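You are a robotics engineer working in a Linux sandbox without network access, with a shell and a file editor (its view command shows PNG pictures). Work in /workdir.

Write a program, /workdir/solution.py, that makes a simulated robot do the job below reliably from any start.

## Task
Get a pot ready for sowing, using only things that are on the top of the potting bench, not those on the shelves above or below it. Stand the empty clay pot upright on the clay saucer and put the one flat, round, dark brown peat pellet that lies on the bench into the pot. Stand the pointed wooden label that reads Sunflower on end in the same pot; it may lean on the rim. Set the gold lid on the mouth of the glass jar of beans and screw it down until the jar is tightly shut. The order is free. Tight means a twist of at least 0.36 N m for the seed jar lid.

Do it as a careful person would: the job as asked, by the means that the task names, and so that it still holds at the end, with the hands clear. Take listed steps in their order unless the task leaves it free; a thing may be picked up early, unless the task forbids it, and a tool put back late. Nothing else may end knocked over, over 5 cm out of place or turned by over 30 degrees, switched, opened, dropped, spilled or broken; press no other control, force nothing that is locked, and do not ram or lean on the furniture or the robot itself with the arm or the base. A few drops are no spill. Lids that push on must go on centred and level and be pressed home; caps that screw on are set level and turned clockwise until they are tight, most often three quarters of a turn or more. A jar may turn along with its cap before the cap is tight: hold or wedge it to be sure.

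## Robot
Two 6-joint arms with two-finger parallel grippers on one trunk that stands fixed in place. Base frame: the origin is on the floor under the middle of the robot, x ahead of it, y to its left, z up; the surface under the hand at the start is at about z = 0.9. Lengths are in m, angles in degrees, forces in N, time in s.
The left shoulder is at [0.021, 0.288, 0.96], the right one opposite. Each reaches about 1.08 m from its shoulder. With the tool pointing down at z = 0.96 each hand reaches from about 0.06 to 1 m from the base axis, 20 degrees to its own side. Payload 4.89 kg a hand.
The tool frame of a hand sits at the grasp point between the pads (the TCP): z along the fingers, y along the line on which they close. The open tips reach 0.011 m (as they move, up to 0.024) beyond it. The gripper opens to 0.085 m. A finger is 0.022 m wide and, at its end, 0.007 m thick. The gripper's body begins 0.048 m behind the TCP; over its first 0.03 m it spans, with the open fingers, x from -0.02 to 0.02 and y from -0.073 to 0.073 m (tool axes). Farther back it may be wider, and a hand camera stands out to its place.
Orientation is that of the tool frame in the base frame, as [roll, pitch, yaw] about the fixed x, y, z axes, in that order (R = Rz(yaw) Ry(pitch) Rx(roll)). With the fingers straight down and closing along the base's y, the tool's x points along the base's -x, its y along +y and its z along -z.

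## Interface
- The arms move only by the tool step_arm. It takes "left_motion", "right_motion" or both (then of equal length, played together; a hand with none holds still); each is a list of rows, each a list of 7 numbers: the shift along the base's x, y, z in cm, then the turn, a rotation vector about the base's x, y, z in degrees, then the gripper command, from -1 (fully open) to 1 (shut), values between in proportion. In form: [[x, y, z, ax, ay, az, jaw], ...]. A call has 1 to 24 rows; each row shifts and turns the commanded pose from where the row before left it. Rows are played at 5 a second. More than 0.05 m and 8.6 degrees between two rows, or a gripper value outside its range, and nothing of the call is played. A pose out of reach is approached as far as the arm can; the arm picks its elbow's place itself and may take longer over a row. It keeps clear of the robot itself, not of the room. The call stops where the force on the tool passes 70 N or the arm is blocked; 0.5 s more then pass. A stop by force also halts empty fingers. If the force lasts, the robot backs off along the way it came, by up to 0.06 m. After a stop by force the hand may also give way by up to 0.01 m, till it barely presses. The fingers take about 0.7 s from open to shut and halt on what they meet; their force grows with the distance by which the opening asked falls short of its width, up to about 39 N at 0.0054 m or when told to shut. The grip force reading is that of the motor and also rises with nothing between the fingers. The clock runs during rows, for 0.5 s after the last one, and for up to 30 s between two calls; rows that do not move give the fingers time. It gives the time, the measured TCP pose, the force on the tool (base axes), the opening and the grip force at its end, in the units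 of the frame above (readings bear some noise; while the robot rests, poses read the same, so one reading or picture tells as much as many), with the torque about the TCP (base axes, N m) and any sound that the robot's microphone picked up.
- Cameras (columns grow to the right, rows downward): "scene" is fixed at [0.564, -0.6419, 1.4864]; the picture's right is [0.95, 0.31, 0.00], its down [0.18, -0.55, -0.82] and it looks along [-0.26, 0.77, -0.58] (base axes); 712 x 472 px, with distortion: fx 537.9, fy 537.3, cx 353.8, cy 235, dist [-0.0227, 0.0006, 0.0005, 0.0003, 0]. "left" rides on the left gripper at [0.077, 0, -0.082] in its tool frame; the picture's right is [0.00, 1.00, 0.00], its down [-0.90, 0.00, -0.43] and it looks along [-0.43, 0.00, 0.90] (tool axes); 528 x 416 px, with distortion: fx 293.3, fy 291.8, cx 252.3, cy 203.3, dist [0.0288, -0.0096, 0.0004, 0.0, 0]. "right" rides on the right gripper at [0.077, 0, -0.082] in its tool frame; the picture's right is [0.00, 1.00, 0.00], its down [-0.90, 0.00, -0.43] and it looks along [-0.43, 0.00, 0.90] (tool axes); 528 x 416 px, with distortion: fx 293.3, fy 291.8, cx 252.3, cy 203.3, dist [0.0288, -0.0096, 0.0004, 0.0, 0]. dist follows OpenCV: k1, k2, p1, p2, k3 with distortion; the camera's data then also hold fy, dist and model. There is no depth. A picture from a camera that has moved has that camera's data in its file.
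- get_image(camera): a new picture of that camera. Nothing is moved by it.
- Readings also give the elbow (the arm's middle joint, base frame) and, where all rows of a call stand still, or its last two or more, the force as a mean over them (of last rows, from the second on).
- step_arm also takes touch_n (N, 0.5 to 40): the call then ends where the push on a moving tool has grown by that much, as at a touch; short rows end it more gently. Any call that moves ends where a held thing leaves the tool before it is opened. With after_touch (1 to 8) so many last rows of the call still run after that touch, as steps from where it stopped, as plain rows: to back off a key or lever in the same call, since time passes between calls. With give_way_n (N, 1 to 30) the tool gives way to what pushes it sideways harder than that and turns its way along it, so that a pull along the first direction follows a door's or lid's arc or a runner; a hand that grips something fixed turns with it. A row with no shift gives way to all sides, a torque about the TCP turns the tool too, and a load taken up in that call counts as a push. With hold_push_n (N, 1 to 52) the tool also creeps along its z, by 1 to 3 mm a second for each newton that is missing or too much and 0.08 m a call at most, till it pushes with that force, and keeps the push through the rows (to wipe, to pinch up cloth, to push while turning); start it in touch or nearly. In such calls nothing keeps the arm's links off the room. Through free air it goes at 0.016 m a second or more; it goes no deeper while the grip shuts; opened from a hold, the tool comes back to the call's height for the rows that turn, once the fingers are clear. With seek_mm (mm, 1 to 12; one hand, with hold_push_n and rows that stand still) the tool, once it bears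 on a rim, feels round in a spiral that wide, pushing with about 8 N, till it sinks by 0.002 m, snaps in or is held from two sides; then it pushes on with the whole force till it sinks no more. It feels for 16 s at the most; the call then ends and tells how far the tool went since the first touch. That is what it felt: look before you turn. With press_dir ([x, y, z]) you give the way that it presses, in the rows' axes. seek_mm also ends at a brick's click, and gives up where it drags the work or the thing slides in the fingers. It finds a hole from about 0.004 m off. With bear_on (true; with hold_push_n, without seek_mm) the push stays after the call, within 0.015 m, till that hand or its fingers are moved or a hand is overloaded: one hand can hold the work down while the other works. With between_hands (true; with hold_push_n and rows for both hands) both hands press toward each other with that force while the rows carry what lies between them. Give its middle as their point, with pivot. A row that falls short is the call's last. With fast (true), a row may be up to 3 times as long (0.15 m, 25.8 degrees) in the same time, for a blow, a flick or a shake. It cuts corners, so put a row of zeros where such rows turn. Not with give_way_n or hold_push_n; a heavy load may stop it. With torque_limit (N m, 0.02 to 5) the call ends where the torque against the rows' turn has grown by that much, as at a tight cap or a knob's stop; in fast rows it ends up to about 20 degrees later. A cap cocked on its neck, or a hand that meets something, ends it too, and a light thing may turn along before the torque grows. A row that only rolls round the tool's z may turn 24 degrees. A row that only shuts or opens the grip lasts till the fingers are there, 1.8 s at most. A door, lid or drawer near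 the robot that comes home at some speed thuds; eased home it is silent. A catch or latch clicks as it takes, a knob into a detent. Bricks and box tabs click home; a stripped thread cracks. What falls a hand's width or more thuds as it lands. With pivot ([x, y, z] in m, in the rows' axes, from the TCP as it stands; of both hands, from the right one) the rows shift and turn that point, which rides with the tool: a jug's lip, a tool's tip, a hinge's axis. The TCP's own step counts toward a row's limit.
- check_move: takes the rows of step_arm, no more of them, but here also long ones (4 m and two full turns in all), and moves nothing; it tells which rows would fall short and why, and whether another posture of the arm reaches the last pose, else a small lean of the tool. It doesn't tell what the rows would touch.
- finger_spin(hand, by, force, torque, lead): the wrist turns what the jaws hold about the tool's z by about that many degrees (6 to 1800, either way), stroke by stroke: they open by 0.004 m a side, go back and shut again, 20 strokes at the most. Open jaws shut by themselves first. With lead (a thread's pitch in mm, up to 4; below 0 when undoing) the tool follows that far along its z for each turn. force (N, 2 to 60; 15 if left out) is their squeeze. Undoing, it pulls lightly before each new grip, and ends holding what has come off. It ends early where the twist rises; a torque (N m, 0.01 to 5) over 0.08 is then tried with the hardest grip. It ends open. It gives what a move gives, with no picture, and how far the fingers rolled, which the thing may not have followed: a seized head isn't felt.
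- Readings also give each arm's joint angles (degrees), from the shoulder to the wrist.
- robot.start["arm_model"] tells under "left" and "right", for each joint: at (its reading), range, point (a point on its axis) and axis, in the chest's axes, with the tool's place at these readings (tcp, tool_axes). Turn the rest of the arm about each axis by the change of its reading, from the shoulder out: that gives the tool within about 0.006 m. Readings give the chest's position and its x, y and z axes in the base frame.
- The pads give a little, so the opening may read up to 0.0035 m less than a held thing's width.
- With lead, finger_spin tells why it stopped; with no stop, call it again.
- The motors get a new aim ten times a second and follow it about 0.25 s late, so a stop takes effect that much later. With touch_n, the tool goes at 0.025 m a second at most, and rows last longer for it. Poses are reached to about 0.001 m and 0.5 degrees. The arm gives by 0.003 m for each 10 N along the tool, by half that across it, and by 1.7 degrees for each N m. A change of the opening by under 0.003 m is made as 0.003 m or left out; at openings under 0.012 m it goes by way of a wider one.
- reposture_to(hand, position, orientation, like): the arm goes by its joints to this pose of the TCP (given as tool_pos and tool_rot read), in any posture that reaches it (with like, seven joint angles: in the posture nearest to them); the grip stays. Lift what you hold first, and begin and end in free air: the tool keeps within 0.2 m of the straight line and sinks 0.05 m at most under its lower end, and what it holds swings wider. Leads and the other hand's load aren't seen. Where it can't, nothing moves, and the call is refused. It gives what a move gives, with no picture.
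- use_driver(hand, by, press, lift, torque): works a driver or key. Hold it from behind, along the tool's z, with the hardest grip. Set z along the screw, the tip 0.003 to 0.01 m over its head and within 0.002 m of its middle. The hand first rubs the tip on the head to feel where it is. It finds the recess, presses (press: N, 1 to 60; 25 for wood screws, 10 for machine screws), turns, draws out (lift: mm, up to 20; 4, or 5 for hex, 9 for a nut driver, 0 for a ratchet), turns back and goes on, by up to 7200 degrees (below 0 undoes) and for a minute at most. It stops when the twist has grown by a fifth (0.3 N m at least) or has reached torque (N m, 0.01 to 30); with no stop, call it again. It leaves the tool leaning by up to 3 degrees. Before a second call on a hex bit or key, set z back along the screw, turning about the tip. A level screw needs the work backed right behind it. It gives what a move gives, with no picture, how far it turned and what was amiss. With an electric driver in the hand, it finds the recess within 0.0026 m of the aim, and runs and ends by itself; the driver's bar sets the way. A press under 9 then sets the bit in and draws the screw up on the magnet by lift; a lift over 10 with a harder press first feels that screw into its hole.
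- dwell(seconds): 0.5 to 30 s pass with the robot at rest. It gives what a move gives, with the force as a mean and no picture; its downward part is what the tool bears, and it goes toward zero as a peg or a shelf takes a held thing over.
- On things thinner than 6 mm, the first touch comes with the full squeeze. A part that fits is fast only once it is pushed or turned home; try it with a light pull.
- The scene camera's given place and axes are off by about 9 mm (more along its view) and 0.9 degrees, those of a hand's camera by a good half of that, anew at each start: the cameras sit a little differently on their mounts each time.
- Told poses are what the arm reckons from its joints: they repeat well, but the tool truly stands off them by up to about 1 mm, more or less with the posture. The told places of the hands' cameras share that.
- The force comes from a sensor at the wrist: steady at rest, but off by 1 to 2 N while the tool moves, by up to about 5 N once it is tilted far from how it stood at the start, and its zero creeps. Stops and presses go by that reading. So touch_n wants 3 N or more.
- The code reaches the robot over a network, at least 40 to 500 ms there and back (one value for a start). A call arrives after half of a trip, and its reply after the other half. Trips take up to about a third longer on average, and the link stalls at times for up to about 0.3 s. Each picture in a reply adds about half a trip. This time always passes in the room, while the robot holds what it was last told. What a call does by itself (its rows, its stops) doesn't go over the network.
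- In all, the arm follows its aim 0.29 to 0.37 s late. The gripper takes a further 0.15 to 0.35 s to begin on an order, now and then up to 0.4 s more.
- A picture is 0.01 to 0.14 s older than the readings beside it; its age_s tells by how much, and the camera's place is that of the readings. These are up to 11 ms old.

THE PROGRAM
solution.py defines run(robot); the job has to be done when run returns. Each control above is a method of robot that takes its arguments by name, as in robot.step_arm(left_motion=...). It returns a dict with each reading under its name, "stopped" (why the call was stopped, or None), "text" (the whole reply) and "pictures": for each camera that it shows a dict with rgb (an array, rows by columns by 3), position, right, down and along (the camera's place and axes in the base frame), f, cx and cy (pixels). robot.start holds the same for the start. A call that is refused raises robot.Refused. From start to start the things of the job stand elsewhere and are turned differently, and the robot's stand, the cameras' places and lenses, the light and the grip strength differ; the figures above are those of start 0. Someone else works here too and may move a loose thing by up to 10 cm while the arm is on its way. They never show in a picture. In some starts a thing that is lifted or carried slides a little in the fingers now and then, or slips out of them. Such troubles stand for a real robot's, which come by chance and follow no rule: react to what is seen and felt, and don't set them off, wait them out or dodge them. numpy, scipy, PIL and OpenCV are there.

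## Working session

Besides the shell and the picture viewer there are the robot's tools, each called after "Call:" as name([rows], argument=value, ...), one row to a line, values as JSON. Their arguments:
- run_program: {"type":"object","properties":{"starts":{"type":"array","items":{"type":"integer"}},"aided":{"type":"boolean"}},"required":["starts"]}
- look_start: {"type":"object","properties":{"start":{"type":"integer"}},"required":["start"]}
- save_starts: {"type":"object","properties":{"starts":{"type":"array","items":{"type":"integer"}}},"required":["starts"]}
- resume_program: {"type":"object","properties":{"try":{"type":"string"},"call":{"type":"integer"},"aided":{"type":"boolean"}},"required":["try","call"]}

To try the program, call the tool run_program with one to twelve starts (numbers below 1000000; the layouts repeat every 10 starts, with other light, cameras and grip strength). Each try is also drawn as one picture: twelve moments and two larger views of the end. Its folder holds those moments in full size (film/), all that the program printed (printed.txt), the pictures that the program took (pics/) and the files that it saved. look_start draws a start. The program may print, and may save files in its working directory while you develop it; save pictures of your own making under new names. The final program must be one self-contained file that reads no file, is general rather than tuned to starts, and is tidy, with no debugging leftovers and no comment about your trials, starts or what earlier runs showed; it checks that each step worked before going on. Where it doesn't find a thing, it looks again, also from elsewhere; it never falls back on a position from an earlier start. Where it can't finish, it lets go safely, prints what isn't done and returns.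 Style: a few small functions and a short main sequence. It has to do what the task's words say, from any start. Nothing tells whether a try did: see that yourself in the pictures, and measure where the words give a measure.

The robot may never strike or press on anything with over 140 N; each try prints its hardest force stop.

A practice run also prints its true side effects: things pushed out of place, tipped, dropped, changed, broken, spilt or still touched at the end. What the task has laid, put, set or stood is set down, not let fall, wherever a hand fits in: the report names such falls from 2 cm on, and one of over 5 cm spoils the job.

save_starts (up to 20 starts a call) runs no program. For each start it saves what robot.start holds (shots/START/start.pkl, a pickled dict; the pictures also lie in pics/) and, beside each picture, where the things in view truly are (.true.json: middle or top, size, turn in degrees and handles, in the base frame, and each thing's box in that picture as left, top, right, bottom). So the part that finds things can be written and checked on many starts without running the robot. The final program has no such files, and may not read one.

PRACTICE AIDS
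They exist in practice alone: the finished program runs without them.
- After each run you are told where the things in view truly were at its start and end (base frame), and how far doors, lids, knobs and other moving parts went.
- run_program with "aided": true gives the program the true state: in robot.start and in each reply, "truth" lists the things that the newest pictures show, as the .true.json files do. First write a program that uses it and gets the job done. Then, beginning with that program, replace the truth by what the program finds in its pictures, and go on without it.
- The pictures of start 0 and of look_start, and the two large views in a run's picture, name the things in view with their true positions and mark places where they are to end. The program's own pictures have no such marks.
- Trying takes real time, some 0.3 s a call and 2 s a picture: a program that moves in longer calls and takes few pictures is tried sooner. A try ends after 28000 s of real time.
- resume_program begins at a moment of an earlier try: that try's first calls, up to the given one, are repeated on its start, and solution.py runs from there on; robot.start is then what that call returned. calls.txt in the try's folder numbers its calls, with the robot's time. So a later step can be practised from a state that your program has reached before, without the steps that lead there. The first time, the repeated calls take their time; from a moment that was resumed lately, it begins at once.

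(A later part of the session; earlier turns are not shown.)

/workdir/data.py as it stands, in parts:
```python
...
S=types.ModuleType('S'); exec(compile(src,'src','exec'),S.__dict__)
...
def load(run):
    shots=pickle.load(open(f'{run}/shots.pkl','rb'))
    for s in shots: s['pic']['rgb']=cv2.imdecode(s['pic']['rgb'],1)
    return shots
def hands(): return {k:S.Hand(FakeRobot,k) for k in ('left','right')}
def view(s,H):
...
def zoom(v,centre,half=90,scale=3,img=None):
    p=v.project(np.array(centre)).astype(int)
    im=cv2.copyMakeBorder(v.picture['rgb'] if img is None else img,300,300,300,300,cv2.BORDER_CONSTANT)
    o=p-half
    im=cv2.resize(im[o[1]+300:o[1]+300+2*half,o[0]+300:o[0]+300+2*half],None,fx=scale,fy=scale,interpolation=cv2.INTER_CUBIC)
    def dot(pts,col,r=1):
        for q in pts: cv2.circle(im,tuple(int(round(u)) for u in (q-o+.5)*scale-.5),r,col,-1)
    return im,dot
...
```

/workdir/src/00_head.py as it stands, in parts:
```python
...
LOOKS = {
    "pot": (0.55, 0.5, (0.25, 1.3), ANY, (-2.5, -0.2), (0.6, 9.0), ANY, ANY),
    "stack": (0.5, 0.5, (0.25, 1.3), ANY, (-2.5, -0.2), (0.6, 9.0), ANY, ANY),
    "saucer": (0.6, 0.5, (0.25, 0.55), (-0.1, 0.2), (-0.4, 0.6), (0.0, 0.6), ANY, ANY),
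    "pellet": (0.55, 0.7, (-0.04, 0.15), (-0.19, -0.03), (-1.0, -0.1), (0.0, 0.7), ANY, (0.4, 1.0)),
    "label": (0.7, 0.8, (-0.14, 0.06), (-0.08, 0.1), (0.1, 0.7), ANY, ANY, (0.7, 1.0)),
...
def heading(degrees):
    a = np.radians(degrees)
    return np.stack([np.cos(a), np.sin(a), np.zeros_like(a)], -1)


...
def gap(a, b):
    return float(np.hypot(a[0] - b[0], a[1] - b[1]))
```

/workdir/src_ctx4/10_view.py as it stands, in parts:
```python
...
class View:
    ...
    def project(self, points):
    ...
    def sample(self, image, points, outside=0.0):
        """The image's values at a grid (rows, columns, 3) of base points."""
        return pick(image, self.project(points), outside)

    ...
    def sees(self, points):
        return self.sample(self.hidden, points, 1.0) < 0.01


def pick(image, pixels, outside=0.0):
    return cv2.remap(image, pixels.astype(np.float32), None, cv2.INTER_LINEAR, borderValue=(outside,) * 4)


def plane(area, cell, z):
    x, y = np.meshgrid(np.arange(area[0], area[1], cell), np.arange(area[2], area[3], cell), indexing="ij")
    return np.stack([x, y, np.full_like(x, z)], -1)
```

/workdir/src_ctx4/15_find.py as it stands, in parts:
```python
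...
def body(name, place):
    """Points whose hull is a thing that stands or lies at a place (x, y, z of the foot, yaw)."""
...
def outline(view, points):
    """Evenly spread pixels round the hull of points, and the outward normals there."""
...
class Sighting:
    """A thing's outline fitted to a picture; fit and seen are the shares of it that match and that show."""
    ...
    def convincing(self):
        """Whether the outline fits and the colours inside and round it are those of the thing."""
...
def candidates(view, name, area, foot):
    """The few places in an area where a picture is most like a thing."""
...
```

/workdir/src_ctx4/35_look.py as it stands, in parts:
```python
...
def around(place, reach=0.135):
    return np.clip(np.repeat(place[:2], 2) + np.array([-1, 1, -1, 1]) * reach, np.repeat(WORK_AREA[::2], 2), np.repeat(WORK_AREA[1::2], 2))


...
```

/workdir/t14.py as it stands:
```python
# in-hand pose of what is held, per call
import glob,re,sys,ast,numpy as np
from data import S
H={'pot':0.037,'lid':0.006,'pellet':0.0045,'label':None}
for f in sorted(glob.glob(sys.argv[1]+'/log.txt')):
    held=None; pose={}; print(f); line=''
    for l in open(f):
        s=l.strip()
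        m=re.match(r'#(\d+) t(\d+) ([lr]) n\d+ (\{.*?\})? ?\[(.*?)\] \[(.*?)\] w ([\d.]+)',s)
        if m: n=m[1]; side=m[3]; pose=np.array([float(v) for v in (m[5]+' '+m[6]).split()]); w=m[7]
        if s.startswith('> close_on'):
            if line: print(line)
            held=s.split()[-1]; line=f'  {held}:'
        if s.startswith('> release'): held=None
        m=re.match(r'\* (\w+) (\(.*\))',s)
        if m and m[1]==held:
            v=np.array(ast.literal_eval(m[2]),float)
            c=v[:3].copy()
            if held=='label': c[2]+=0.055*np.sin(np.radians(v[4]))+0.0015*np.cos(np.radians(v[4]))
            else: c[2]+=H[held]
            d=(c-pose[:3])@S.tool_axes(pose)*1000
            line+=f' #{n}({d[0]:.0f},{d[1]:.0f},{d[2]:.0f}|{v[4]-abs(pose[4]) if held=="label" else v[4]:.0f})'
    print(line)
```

```bash
cd /workdir && python3 t14.py 'runs/01[689]*' | python3 -c "
import sys,re
run=''
for l in sys.stdin:
    l=l.rstrip()
    if l.startswith('runs'): run=l[5:16]; continue
    if not l: continue
    v=[tuple(map(float,re.split('[,|]',m))) for m in re.findall(r'\(([^)]*)\)',l)]
    if len(v)<2: continue
    out=[v[0]]
    for p in v[1:]:
        if max(abs(a-b) for a,b in zip(p,out[-1]))>2.1: out.append(p)
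    if len(out)>1: print(run,l.split()[0],len(v),' '.join('(%d,%d,%d|%d)'%p for p in out[:6]))
"
```

```text
016_start20 pellet: 8 (-1,-1,21|0) (-2,-1,23|7) (-2,0,26|12) (-2,-1,23|6) (-1,-1,21|3) (-1,-1,21|0)
016_start20 lid: 41 (-1,0,18|0) (-3,0,14|0) (0,0,14|0)
016_start20 label: 3 (36,1,23|0) (49,0,60|-39)
016_start21 pellet: 10 (0,0,20|0) (0,0,21|5) (0,0,20|0) (-1,0,25|12) (1,0,21|4) (0,0,20|1)
016_start22 pellet: 8 (-2,0,20|0) (-2,0,24|0) (-3,-1,29|12) (-2,0,22|0)
016_start23 pellet: 8 (0,0,20|0) (-1,0,22|5) (-1,0,25|12) (-1,0,24|9) (0,0,22|5) (0,0,20|0)
016_start24 pellet: 9 (0,-1,20|0) (0,-1,21|3) (-1,-1,26|12) (0,-1,23|5) (0,0,20|0)
016_start24 lid: 34 (0,1,18|0) (0,1,21|3) (0,1,20|0) (0,1,17|0)
016_start24 pot: 6 (-1,0,28|0) (0,0,31|1)
016_start24 label: 6 (36,0,23|0) (35,0,26|3) (111,-8,35|40)
016_start25 pellet: 10 (0,0,20|0) (-2,-1,26|12) (-1,0,24|7) (-1,0,26|12) (0,0,20|0)
016_start25 lid: 39 (1,1,17|0) (0,0,14|1)
016_start26 pot: 6 (3,-1,31|0) (5,0,36|0)
016_start26 pellet: 7 (0,-1,20|0) (-2,-1,23|7) (-2,-1,24|11) (-1,0,20|0)
016_start27 pellet: 9 (1,0,20|0) (0,0,22|5) (-1,0,25|12) (0,0,24|8) (0,-1,21|3) (0,0,20|0)
016_start27 lid: 36 (-1,0,15|0) (-2,1,18|0)
016_start28 pellet: 9 (0,0,20|0) (-1,0,23|8) (-1,0,25|12) (-1,0,22|6) (-1,1,21|3) (0,0,20|0)
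016_start29 pellet: 9 (-1,0,19|0) (0,0,22|5) (-2,0,24|12) (-1,0,21|4) (0,0,19|1)
018_start21 pellet: 7 (0,0,20|0) (-1,1,25|12) (0,0,23|7) (-1,1,25|12) (0,0,20|0)
018_start24 pot: 4 (0,0,29|0) (0,0,33|0)
018_start24 pellet: 9 (0,0,20|0) (-1,0,23|6) (-1,0,26|12) (-1,-1,23|8) (0,0,20|0)
018_start24 label: 4 (34,0,23|0) (33,0,25|3) (31,3,45|0)
018_start27 pellet: 8 (1,0,21|0) (1,0,23|5) (-1,0,26|12) (1,0,24|9) (1,0,20|0)
018_start27 lid: 33 (0,0,15|0) (0,0,18|0)
018_start27 label: 2 (35,0,23|0) (131,14,105|115)
018_start27 label: 5 (37,1,26|180) (37,0,23|20) (37,1,26|180)
018_start27 label: 5 (37,0,26|180) (37,1,26|16) (37,0,30|176) (37,0,26|180)
018_start27 label: 5 (37,1,26|180) (37,0,23|20) (37,0,28|177) (37,1,26|180)
018_start28 pellet: 10 (-1,0,20|0) (-1,0,23|8) (-2,0,25|12) (-1,-1,23|6) (-1,0,22|3) (-1,0,20|0)
018_start29 pellet: 9 (-1,0,20|0) (-1,0,22|6) (-2,1,25|12) (-1,0,23|8) (-1,0,20|0)
019_start30 pellet: 8 (0,0,20|0) (1,0,22|4) (-1,0,25|12) (1,0,20|0)
019_start31 pellet: 9 (-1,0,20|0) (-1,0,22|5) (0,0,21|0) (-2,0,25|12) (-1,-1,23|7) (-1,-1,20|0)
019_start32 pellet: 7 (1,0,21|0) (1,0,25|10) (1,0,20|0)
019_start32 lid: 45 (-2,-1,17|0) (3,1,14|1)
019_start33 pellet: 8 (1,-1,20|0) (1,0,22|5) (0,0,20|0) (-1,-1,25|12) (0,0,24|8) (0,0,22|5)
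019_start33 label: 6 (34,0,23|0) (35,0,26|4)
019_start34 pellet: 9 (0,0,20|0) (0,0,23|7) (-2,1,26|12) (-1,0,23|6) (0,0,20|0)
019_start34 lid: 41 (0,1,16|0) (-3,0,15|0) (-2,0,12|0)
019_start35 pot: 2 (-1,0,32|0) (68,32,60|0)
019_start35 pellet: 8 (-2,0,20|0) (-3,0,26|12) (-1,0,22|4) (-1,0,20|0)
019_start35 label: 6 (37,0,23|0) (37,0,26|4)
019_start36 pellet: 2 (-1,0,21|0) (51,-54,44|0)
019_start36 pellet: 7 (0,-1,21|0) (-2,0,26|12) (-1,-1,25|9) (-1,0,22|5) (-1,0,21|0)
019_start36 label: 4 (36,0,23|0) (35,0,26|4) (76,-17,73|-21)
019_start36 label: 4 (35,0,22|0) (83,-10,100|-36)
019_start37 pellet: 10 (-1,0,21|0) (-2,0,25|12) (-1,0,21|3) (-2,-1,26|12) (-1,-1,23|7) (-1,-1,22|4)
019_start37 lid: 40 (1,0,16|0) (-1,0,20|1) (2,0,13|0) (-1,0,14|0)
019_start37 label: 5 (35,0,23|0) (34,-1,27|4) (101,-20,35|-58)
019_start38 pot: 8 (0,-1,31|0) (0,0,48|0)
019_start38 pellet: 8 (0,0,21|0) (-1,0,24|10) (0,0,23|5) (1,0,20|0)
019_start38 lid: 37 (1,0,18|0) (1,1,14|0)
```

```bash
cd /workdir && cat > t23.py <<'E'
from data import *
rows=[]
for run in ['runs/019_start31','runs/019_start33','runs/019_start36','runs/019_start39','runs/016_start21','runs/016_start26']:
    shots=load(run); H=hands(); tiles=[]
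    for i in (0,3,4,7):
        s=shots[i]; v=view(s,H); tiles.append(cv2.resize(v.picture['rgb'],None,fx=0.5,fy=0.5,interpolation=cv2.INTER_AREA))
        for x in (0.25,0.30,0.35):
            for p in v.project(np.array([[x,y,0.9] for y in s['pos'][1]+np.array([-0.25,0.25])])): cv2.circle(tiles[-1],tuple(int(u/2) for u in p),2,(255,0,255),-1)
    rows.append(np.hstack(tiles))
cv2.imwrite('view/edge.png',np.vstack(rows[:4])[...,::-1])
E
python3 t23.py
```

```text
(no output)
```

View /workdir/view/edge.png

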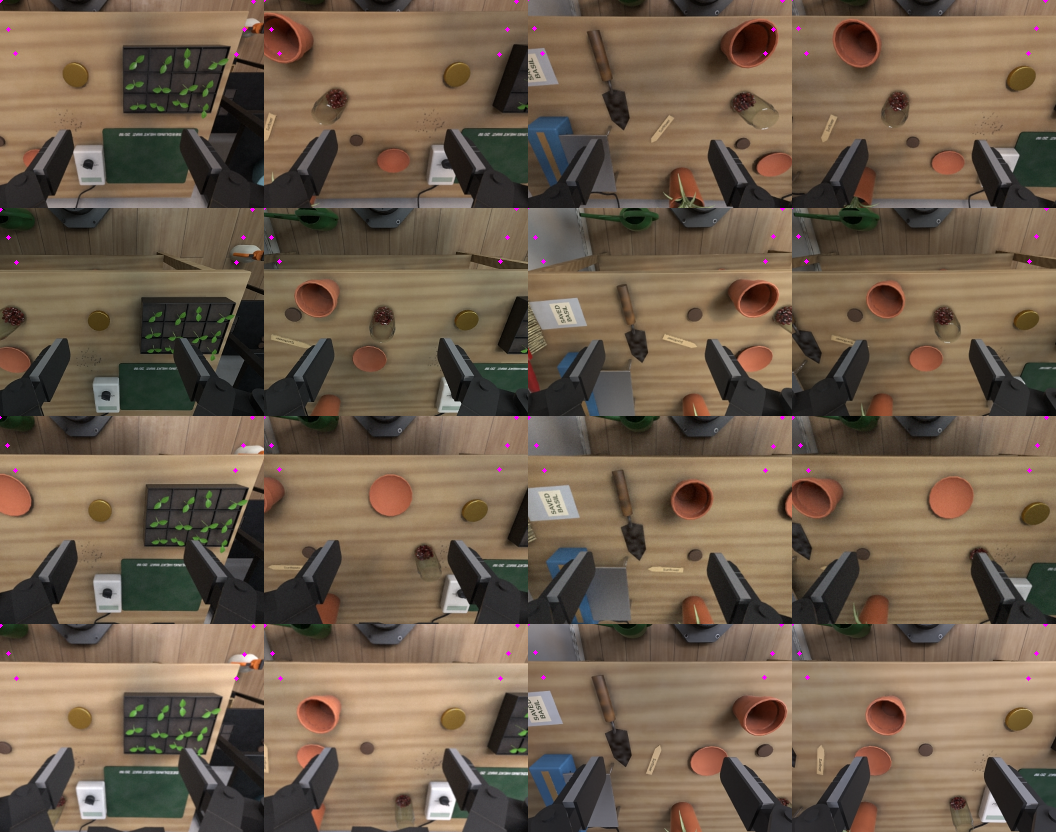

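```bash
cd /workdir && cat > t24.py <<'E'
from data import *
def front_edge(views):
    points = S.plane((0.22, 0.46, -0.4, 0.4), 0.002, S.BENCH)
    steps=[]
    for view in views:
        light=view.sample(view.light,points); seen=view.sees(points)
        step=np.where(seen[4:]&seen[:-4],light[4:]-light[:-4],np.nan)
        steps.append(step)
    prof=np.nanmedian(np.concatenate(steps,1),axis=1)
    return points[2:-2,0,0],prof
import warnings; warnings.simplefilter('ignore')
for run in sorted(glob.glob('runs/01[69]*'))+sorted(glob.glob('runs/007*')):
    shots=load(run); H=hands()
    if len(shots)<8: continue
    vs=[view(s,H) for s in shots[:8]]
    lid=shots[7]['truth']['lid'][0]
    out=[]
    for sel in (vs[:4],vs[4:],vs):
        x,p=front_edge(sel); p=np.nan_to_num(p); k=p.argmax(); q=p.copy(); q[max(k-6,0):k+7]=0
        out.append('%.3f (%.2f vs %.2f@%.2f)'%(x[k],p[k],q.max(),x[q.argmax()]))
    print(run[5:],lid,*out)
E
python3 t24.py
```

```text
016_start20 0.45 0.314 (0.86 vs 0.07@0.35) 0.316 (0.77 vs 0.06@0.42) 0.316 (0.78 vs 0.05@0.39)
016_start21 0.4 0.272 (0.55 vs 0.05@0.31) 0.276 (0.42 vs 0.07@0.29) 0.276 (0.45 vs 0.03@0.35)
016_start22 0.45 0.318 (0.78 vs 0.06@0.33) 0.316 (0.81 vs 0.06@0.33) 0.316 (0.73 vs 0.06@0.33)
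016_start23 0.5 0.376 (0.29 vs 0.16@0.34) 0.366 (0.29 vs 0.14@0.33) 0.366 (0.13 vs 0.10@0.34)
016_start24 0.45 0.316 (0.47 vs 0.07@0.35) 0.322 (0.27 vs 0.05@0.43) 0.320 (0.24 vs 0.03@0.29)
016_start25 0.45 0.312 (0.60 vs 0.05@0.33) 0.320 (0.58 vs 0.06@0.34) 0.314 (0.25 vs 0.02@0.33)
016_start26 0.45 0.316 (0.88 vs 0.05@0.33) 0.312 (0.72 vs 0.06@0.33) 0.314 (0.71 vs 0.05@0.33)
016_start27 0.45 0.314 (0.88 vs 0.07@0.33) 0.314 (0.84 vs 0.07@0.33) 0.314 (0.85 vs 0.07@0.33)
016_start28 0.5 0.362 (0.24 vs 0.07@0.33) 0.364 (0.23 vs 0.06@0.38) 0.362 (0.18 vs 0.05@0.33)
016_start29 0.45 0.308 (0.42 vs 0.04@0.28) 0.318 (0.39 vs 0.08@0.34) 0.318 (0.16 vs 0.05@0.34)
019_start30 0.45 0.318 (0.47 vs 0.06@0.29) 0.316 (0.36 vs 0.05@0.29) 0.318 (0.37 vs 0.06@0.29)
019_start31 0.4 0.264 (0.57 vs 0.06@0.45) 0.274 (0.56 vs 0.05@0.29) 0.264 (0.10 vs 0.10@0.28)
019_start32 0.45 0.316 (0.52 vs 0.06@0.33) 0.314 (0.50 vs 0.13@0.25) 0.316 (0.46 vs 0.07@0.33)
019_start33 0.5 0.368 (0.35 vs 0.21@0.34) 0.370 (0.24 vs 0.17@0.33) 0.368 (0.31 vs 0.18@0.34)
019_start34 0.45 0.322 (0.88 vs 0.05@0.36) 0.318 (0.76 vs 0.05@0.34) 0.320 (0.73 vs 0.04@0.33)
019_start35 0.45 0.316 (0.62 vs 0.05@0.33) 0.314 (0.52 vs 0.06@0.33) 0.316 (0.55 vs 0.05@0.33)
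019_start36 0.45 0.316 (0.80 vs 0.05@0.33) 0.320 (0.74 vs 0.07@0.25) 0.318 (0.75 vs 0.07@0.25)
019_start37 0.45 0.310 (0.38 vs 0.07@0.28) 0.318 (0.29 vs 0.07@0.33) 0.314 (0.25 vs 0.05@0.33)
019_start38 0.5 0.364 (0.35 vs 0.21@0.34) 0.364 (0.40 vs 0.23@0.33) 0.364 (0.39 vs 0.22@0.33)
019_start39 0.45 0.316 (0.56 vs 0.05@0.35) 0.314 (0.48 vs 0.07@0.33) 0.314 (0.51 vs 0.06@0.33)
007_start1 0.4 0.270 (0.56 vs 0.06@0.30) 0.272 (0.48 vs 0.05@0.29) 0.272 (0.50 vs 0.03@0.34)
007_start10 0.45 0.314 (0.69 vs 0.07@0.35) 0.318 (0.61 vs 0.06@0.42) 0.316 (0.51 vs 0.05@0.39)
007_start11 0.4 0.274 (0.60 vs 0.07@0.31) 0.270 (0.45 vs 0.05@0.29) 0.272 (0.48 vs 0.05@0.31)
007_start12 0.45 0.322 (0.35 vs 0.10@0.29) 0.318 (0.34 vs 0.09@0.28) 0.322 (0.31 vs 0.06@0.29)
007_start2 0.45 0.310 (0.70 vs 0.05@0.33) 0.322 (0.73 vs 0.07@0.34) 0.324 (0.12 vs 0.03@0.34)
007_start3 0.5 0.360 (0.37 vs 0.20@0.33) 0.360 (0.39 vs 0.21@0.33) 0.360 (0.38 vs 0.18@0.33)
007_start4 0.45 0.318 (0.57 vs 0.06@0.35) 0.322 (0.45 vs 0.05@0.43) 0.322 (0.43 vs 0.04@0.39)
007_start5 0.45 0.314 (0.60 vs 0.05@0.33) 0.320 (0.51 vs 0.07@0.34) 0.318 (0.39 vs 0.03@0.29)
007_start6 0.45 0.314 (0.52 vs 0.06@0.33) 0.320 (0.46 vs 0.07@0.34) 0.320 (0.34 vs 0.04@0.29)
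007_start7 0.45 0.318 (0.69 vs 0.07@0.33) 0.320 (0.56 vs 0.06@0.34) 0.320 (0.58 vs 0.06@0.34)
007_start8 0.5 0.364 (0.43 vs 0.21@0.33) 0.364 (0.32 vs 0.15@0.33) 0.364 (0.39 vs 0.17@0.33)
007_start9 0.45 0.314 (0.88 vs 0.03@0.33) 0.310 (0.74 vs 0.06@0.33) 0.312 (0.68 vs 0.05@0.33)
```

```bash
cd /workdir && cat > t25.py <<'E'
from data import *
shots=load('runs/019_start36'); H=hands()
for s in shots[:8]: view(s,H)
tiles=[]
for i,s in enumerate(shots):
    if s['truth']['label'][:2]==(0.456,-0.015) and s['tag'] and 'locate:label' in s['tag'] and len(tiles)<8:
        v=view(s,H); t=s['truth']['label']
        g=S.Sighting(v,'label',[t[0],t[1],0.9,t[3]+180]); c=S.candidates(v,'label',S.around(np.array(t[:3])),0.9)
        print(i,'fit %.2f seen %.2f'%(g.fit,g.seen),g.convincing(),g.place.round(3),'cand',min([S.gap(k,t) for k in c]+[9]))
        im,dot=zoom(v,[t[0],t[1],0.9],130,1); dot(v.project(S.body('label',g.place)),(255,0,255),2); tiles.append(im)
cv2.imwrite('view/a.png',np.vstack([np.hstack(tiles[:4]),np.hstack(tiles[4:8])])[...,::-1])
E
python3 t25.py
```

```text
65 fit 0.36 seen 1.00 False [ 4.47000e-01 -4.40000e-02  9.00000e-01  4.32579e+02] cand 0.009013878188659927
66 fit 0.77 seen 1.00 False [ 4.55000e-01 -1.70000e-02  9.00000e-01  2.52659e+02] cand 0.011180339887498877
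67 fit 0.91 seen 1.00 False [ 4.55000e-01 -1.60000e-02  9.00000e-01  2.52777e+02] cand 0.011180339887498877
68 fit 0.87 seen 1.00 False [ 4.55000e-01 -1.60000e-02  9.00000e-01  2.52821e+02] cand 0.009013878188659927
69 fit 0.46 seen 1.00 False [ 4.47000e-01 -4.40000e-02  9.00000e-01  4.32319e+02] cand 0.007905694150420748
70 fit 0.42 seen 1.00 False [ 4.47000e-01 -4.00000e-02  9.00000e-01  4.32433e+02] cand 0.010606601717798212
71 fit 0.80 seen 1.00 False [ 4.56000e-01 -1.60000e-02  9.00000e-01  2.52864e+02] cand 0.00749999999999984
77 fit 0.40 seen 1.00 False [ 4.47000e-01 -4.40000e-02  9.00000e-01  4.32512e+02] cand 0.010606601717798212
```

View /workdir/view/a.png

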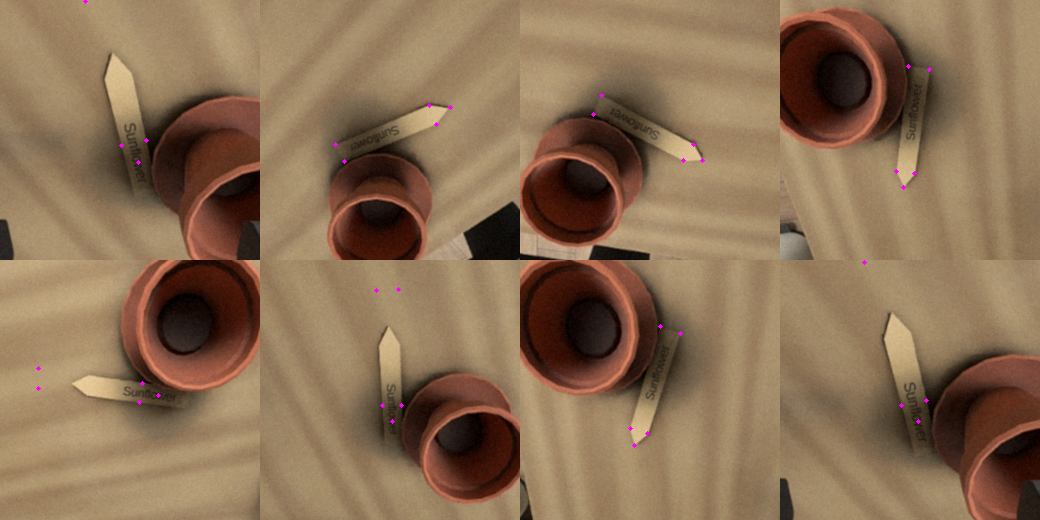

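```bash
cd /workdir && cat > t26.py <<'E'
from data import *
tiles=[]
for run in sorted(glob.glob('runs/01[69]*')):
    shots=load(run); H=hands()
    for s in shots[:8]: view(s,H)
    s=shots[-1]; t=s['truth']
    if 'pot' not in s['tag'] or np.hypot(t['label'][0]-t['pot'][0],t['label'][1]-t['pot'][1])>0.05: continue
    v=view(s,H); c=np.array([*t['pot'][:2],0.979]); top=S.Sighting(v,'pot',[*c[:2],0.905,0]); c[:2]=top.place[:2]
    out=''
    for r in (0.0,0.012,0.022,0.03,0.038):
        ring=c+r*S.heading(np.arange(0,360,3.)); red=v.sample(v.red,ring[None])[0]; light=v.sample(v.light,ring[None])[0]
        pale=(red<0.2)&(light>-0.8); out+=' r%.0f:%.2f/%d'%(r*1000,pale.mean(),(pale&~np.roll(pale,1)).sum())
        if r==0.012: out+=' L%.2f'%light.max()
    print(run[5:],t['label'][4],out)
    if len(tiles)<9 or '37' in run: tiles.append(zoom(v,c,105,1)[0])
tiles=tiles[:10]
cv2.imwrite('view/a.png',np.vstack([np.hstack(tiles[:5]),np.hstack(tiles[5:10])])[...,::-1])
E
python3 t26.py
```

```text
016_start20 51  r0:1.00/0 r12:0.27/2 L0.29 r22:0.14/1 r30:0.10/1 r38:0.08/1
016_start22 50  r0:1.00/0 r12:0.23/1 L0.05 r22:0.13/1 r30:0.10/1 r38:0.08/1
016_start23 51  r0:1.00/0 r12:0.29/2 L-0.05 r22:0.13/1 r30:0.10/1 r38:0.08/1
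016_start24 115  r0:0.00/0 r12:0.30/1 L-0.01 r22:0.14/1 r30:0.10/1 r38:0.08/1
016_start25 50  r0:1.00/0 r12:0.24/1 L0.13 r22:0.14/1 r30:0.11/1 r38:0.08/1
016_start26 50  r0:1.00/0 r12:0.28/2 L0.14 r22:0.14/1 r30:0.11/1 r38:0.08/1
016_start29 50  r0:1.00/0 r12:0.25/1 L0.05 r22:0.13/1 r30:0.11/1 r38:0.08/1
019_start30 50  r0:1.00/0 r12:0.25/1 L0.01 r22:0.13/1 r30:0.10/1 r38:0.08/1
019_start31 51  r0:0.00/0 r12:0.31/3 L-0.39 r22:0.13/1 r30:0.10/1 r38:0.08/1
019_start32 49  r0:1.00/0 r12:0.24/1 L-0.13 r22:0.13/1 r30:0.10/1 r38:0.09/1
019_start33 50  r0:1.00/0 r12:0.23/1 L-0.02 r22:0.13/1 r30:0.10/1 r38:0.08/1
019_start34 50  r0:1.00/0 r12:0.25/1 L0.22 r22:0.13/1 r30:0.10/1 r38:0.08/1
019_start35 49  r0:1.00/0 r12:0.25/1 L0.19 r22:0.13/1 r30:0.10/1 r38:0.08/1
019_start37 0  r0:0.00/0 r12:0.20/1 L0.35 r22:0.35/1 r30:0.29/2 r38:0.11/2
019_start38 50  r0:1.00/0 r12:0.25/1 L0.16 r22:0.14/1 r30:0.10/1 r38:0.10/2
```

View /workdir/view/a.png

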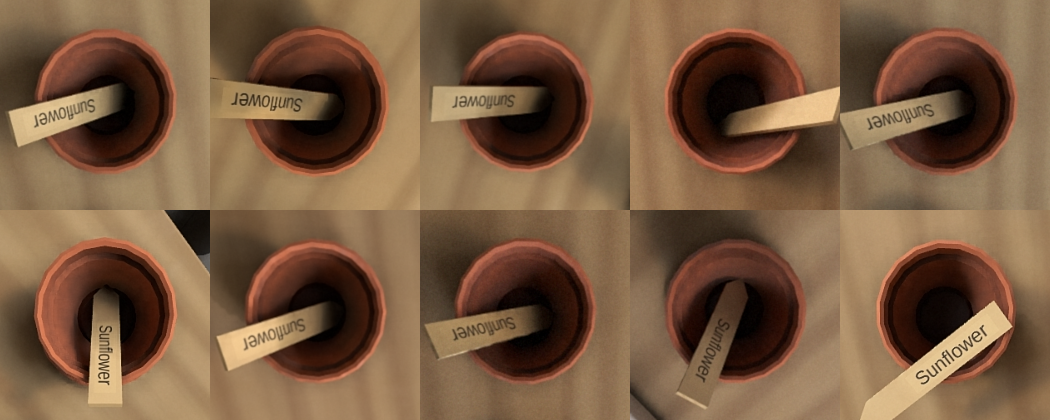

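```bash
cd /workdir && cat > t27.py <<'E'
from data import *
def measures(g):
    view=g.view; pixels, normals = S.outline(view, S.body(g.name, g.place)); middle=pixels.mean(0)
    maps = np.dstack([view.red, view.yellow, view.light, view.hidden])
    inside = middle + (pixels - middle) * np.array([0.15, 0.35, 0.55, 0.75])[:, None, None]
    face, around = (S.pick(maps, at, 1.0) for at in (inside, pixels + normals * np.array([5, 7])[:, None, None]))
    loc=S.pick(view.light,pixels+normals*np.array([-2.5,2.5])[:,None,None]); loc=np.median(loc[0]-loc[1])
    face, around = face[face[..., 3] < 0.01], around[around[..., 3] < 0.01]
    if min(len(face),len(around))<20: return np.zeros(5)
    red, yellow, light, _ = np.median(face, axis=0)
    return np.array([red,yellow,light-np.median(around[:,2]),loc,np.mean(np.abs(around[:, :2]).max(1) < 0.15)])
np.set_printoptions(precision=2,suppress=True,linewidth=200)
if __name__=='__main__':
  for run,n in (('runs/019_start36',14),('runs/016_start28',8)):
    shots=load(run); H=hands(); k=0
    for s in shots[:8]: view(s,H)
    for i,s in enumerate(shots):
        t=s['truth']['label']
        if s['tag'] and 'locate:label' in s['tag'] and S.gap(t,s['truth']['pot'])<0.09 and k<n:
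            v=view(s,H); k+=1
            gs=[S.Sighting(v,'label',c) for c in S.candidates(v,'label',S.around(np.array(t[:3])),0.9)]
            g=max(gs,key=lambda g:g.fit*g.seen)
            print(i,'fit %.2f seen %.2f'%(g.fit,g.seen),g.convincing(),'err %.0f'%(1000*S.gap(g.place,t)),measures(g))
E
python3 t27.py
```

```text
65 fit 0.38 seen 1.00 False err 35 [-0.03  0.    0.25  0.03  0.98]
66 fit 0.48 seen 1.00 False err 76 [-0.   -0.01  0.02  0.    0.85]
67 fit 0.91 seen 1.00 False err 2 [ 0.01  0.03 -0.04  0.34  0.78]
68 fit 0.87 seen 1.00 False err 2 [ 0.    0.05 -0.14  0.33  0.78]
69 fit 0.41 seen 1.00 False err 30 [-0.03  0.01  0.29  0.08  0.93]
70 fit 0.47 seen 1.00 False err 27 [-0.03  0.01  0.31  0.06  0.94]
71 fit 0.79 seen 1.00 False err 1 [ 0.01  0.05 -0.12  0.35  0.78]
77 fit 0.40 seen 1.00 False err 33 [-0.03  0.01  0.28  0.03  0.96]
78 fit 0.43 seen 1.00 False err 77 [-0.01 -0.01  0.01 -0.    0.88]
79 fit 0.90 seen 1.00 False err 2 [ 0.01  0.03 -0.07  0.36  0.79]
80 fit 0.87 seen 1.00 False err 1 [ 0.01  0.05 -0.13  0.37  0.78]
81 fit 0.43 seen 1.00 False err 33 [-0.03  0.01  0.29  0.05  0.94]
82 fit 0.44 seen 1.00 False err 33 [-0.03  0.    0.27  0.05  0.97]
83 fit 0.91 seen 1.00 False err 2 [ 0.01  0.04 -0.13  0.36  0.78]
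107 fit 1.00 seen 0.98 True err 1 [-0.02  0.    0.31  0.43  1.  ]
108 fit 0.96 seen 1.00 True err 1 [-0.02  0.01  0.34  0.43  1.  ]
109 fit 1.00 seen 1.00 True err 1 [-0.02  0.    0.29  0.41  1.  ]
111 fit 0.97 seen 1.00 True err 1 [-0.02  0.01  0.29  0.4   1.  ]
112 fit 0.97 seen 1.00 True err 1 [-0.03  0.01  0.3   0.43  1.  ]
113 fit 1.00 seen 1.00 True err 1 [-0.02  0.01  0.34  0.45  1.  ]
```

```bash
cd /workdir && cat > t28.py <<'E'
from data import *
from multiprocessing import Pool
def both(g):
    view=g.view; pixels, normals = S.outline(view, S.body(g.name, g.place)); middle=pixels.mean(0)
    maps = np.dstack([view.red, view.yellow, view.light, view.hidden])
    inside = middle + (pixels - middle) * np.array([0.15, 0.35, 0.55, 0.75])[:, None, None]
    face, around = (S.pick(maps, at, 1.0) for at in (inside, pixels + normals * np.array([5, 7])[:, None, None]))
    ok=(face[-1,:,3]<0.01)&(around[0,:,3]<0.01)
    if ok.sum()<10: return None
    new=np.median((face[-1]-around[0])[ok,2])
    face, around = face[face[..., 3] < 0.01], around[around[..., 3] < 0.01]
    return np.median(face[:,2])-np.median(around[:,2]),new
def job(run):
    shots=load(run); H=hands(); out=[]
    for i,s in enumerate(shots[:45]+shots[64:72]):
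        v=view(s,H)
        for name in S.LOOKS:
            keep=S.LOOKS[name]; S.LOOKS[name]=keep[:4]+(S.ANY,)+keep[5:]
            t=s['truth'].get({'beans':'jar','stack':'pot'}.get(name,name))
            for c in S.candidates(v,name,S.WORK_AREA,0.9):
                g=S.Sighting(v,name,c)
                if g.convincing():
                    b=both(g)
                    if b: out.append((name,S.gap(g.place,t)<0.025,*b,run,i))
            S.LOOKS[name]=keep
    return out
if __name__=='__main__':
    res=sum(Pool(8).map(job,sorted(glob.glob('runs/019*'))+['runs/016_start21','runs/016_start26','runs/016_start28']),[])
    pickle.dump(res,open('o28.pkl','wb'))
    np.set_printoptions(precision=2,suppress=True,linewidth=200)
    for name in S.LOOKS:
        for true in (True,False):
            a=np.array([r[2:4] for r in res if r[0]==name and r[1]==true])
            lo,hi=S.LOOKS[name][4]
            if len(a): print(name,true,len(a),(lo,hi),'old',np.percentile(a[:,0],[0,2,50,98,100]),((a[:,0]>=lo)&(a[:,0]<=hi)).sum(),'new',np.percentile(a[:,1],[0,2,50,98,100]),((a[:,1]>=lo)&(a[:,1]<=hi)).sum())
E
nproc; time OMP_NUM_THREADS=1 python3 t28.py
```

```text
2
pot True 195 (-2.5, -0.2) old [-2.08 -1.92 -1.5  -0.35 -0.25] 195 new [-1.45 -1.41 -0.81  0.01  0.19] 176
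stack True 140 (-2.5, -0.2) old [-2.13 -2.   -1.58 -0.52 -0.07] 139 new [-1.73 -1.46 -0.72 -0.18 -0.11] 135
saucer True 108 (-0.4, 0.6) old [-0.51 -0.19 -0.03  0.27  0.49] 107 new [-0.4  -0.26 -0.08  0.33  0.48] 108
pellet True 143 (-1.0, -0.1) old [-0.72 -0.67 -0.56 -0.43 -0.34] 143 new [-0.78 -0.7  -0.55 -0.44 -0.36] 143
label True 157 (0.1, 0.7) old [-0.14  0.16  0.36  0.43  0.47] 154 new [0.19 0.27 0.4  0.46 0.51] 157
label False 4 (0.1, 0.7) old [0.11 0.11 0.17 0.22 0.22] 4 new [0.08 0.09 0.29 0.32 0.32] 3
lid True 175 (-9.0, 9.0) old [-0.71 -0.64 -0.33  0.17  0.25] 175 new [-0.7  -0.59 -0.27  0.24  0.35] 175
jar True 57 (-3.0, -0.4) old [-1.59 -1.51 -1.08 -0.72 -0.69] 57 new [-0.6  -0.58 -0.4  -0.18 -0.09] 29
jar False 3 (-3.0, -0.4) old [-1.83 -1.83 -1.67 -1.47 -1.46] 3 new [-1.48 -1.47 -1.33 -0.17 -0.12] 2
beans True 134 (-1.6, -0.35) old [-1.29 -1.27 -0.94 -0.66 -0.64] 134 new [-1.26 -1.22 -0.76 -0.48 -0.42] 134
beans False 4 (-1.6, -0.35) old [-0.89 -0.86 -0.28 -0.13 -0.13] 2 new [-0.24 -0.24 -0.21 -0.2  -0.19] 0
real	6m18.887s
user	12m6.257s
sys	0m4.553s
```

```bash
cd /workdir && python3 - <<'E'
import pickle
from data import *
for r in pickle.load(open('o28.pkl','rb')):
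    if r[0] in('label','jar') and not r[1]:
        s=load(r[4])[r[5]] if r[5]<45 else None
        print(r[0],round(float(r[3]),2),r[4],r[5],s and s['tag'],s and s['truth'][r[0]])
E
git status 2>/dev/null | head -1; grep -n "front" src/*.py | head
```

```text
jar -1.33 runs/019_start31 28 locate:pot (0.461, -0.095, 0.9, 11.0, 0)
label 0.29 runs/019_start33 15 calibrate: (0.574, -0.244, 0.9, -110.0, 0)
label 0.29 runs/019_start33 15 calibrate: (0.574, -0.244, 0.9, -110.0, 0)
jar -1.48 runs/019_start38 38 locate:pot (0.711, 0.095, 0.9, 98.0, 0)
label 0.08 runs/019_start39 4 search: (0.582, -0.328, 0.9, -17.0, 0)
label 0.32 runs/016_start28 15 calibrate: (0.535, -0.239, 0.9, -82.0, 0)
jar -0.12 runs/016_start28 20 locate:pot (0.71, 0.093, 0.9, 107.0, 0)
```

```bash
cd /workdir && python3 - <<'E'
from data import *
tiles=[]
for run,i in (('runs/019_start33',15),('runs/016_start28',15),('runs/019_start39',4)):
    shots=load(run); H=hands()
    for s in shots[:8]: view(s,H)
    v=view(shots[i],H); t=shots[i]['truth']['label']
    for c in S.candidates(v,'label',S.WORK_AREA,0.9):
        g=S.Sighting(v,'label',c)
        if g.convincing() and S.gap(g.place,t)>0.025:
            print(run,g.place.round(3),round(g.fit,2),round(g.seen,2)); im,dot=zoom(v,g.place[:3],100,2); dot(v.project(S.body('label',g.place)),(255,0,255),2); tiles.append(im); break
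cv2.imwrite('view/a.png',np.hstack(tiles)[...,::-1])
E
```

```text
runs/019_start33 [  0.493  -0.392   0.9   187.892] 0.74 1.0
runs/016_start28 [  0.484  -0.397   0.9   187.778] 0.7 0.92
runs/019_start39 [ 0.369 -0.442  0.9    7.186] 0.71 1.0
```

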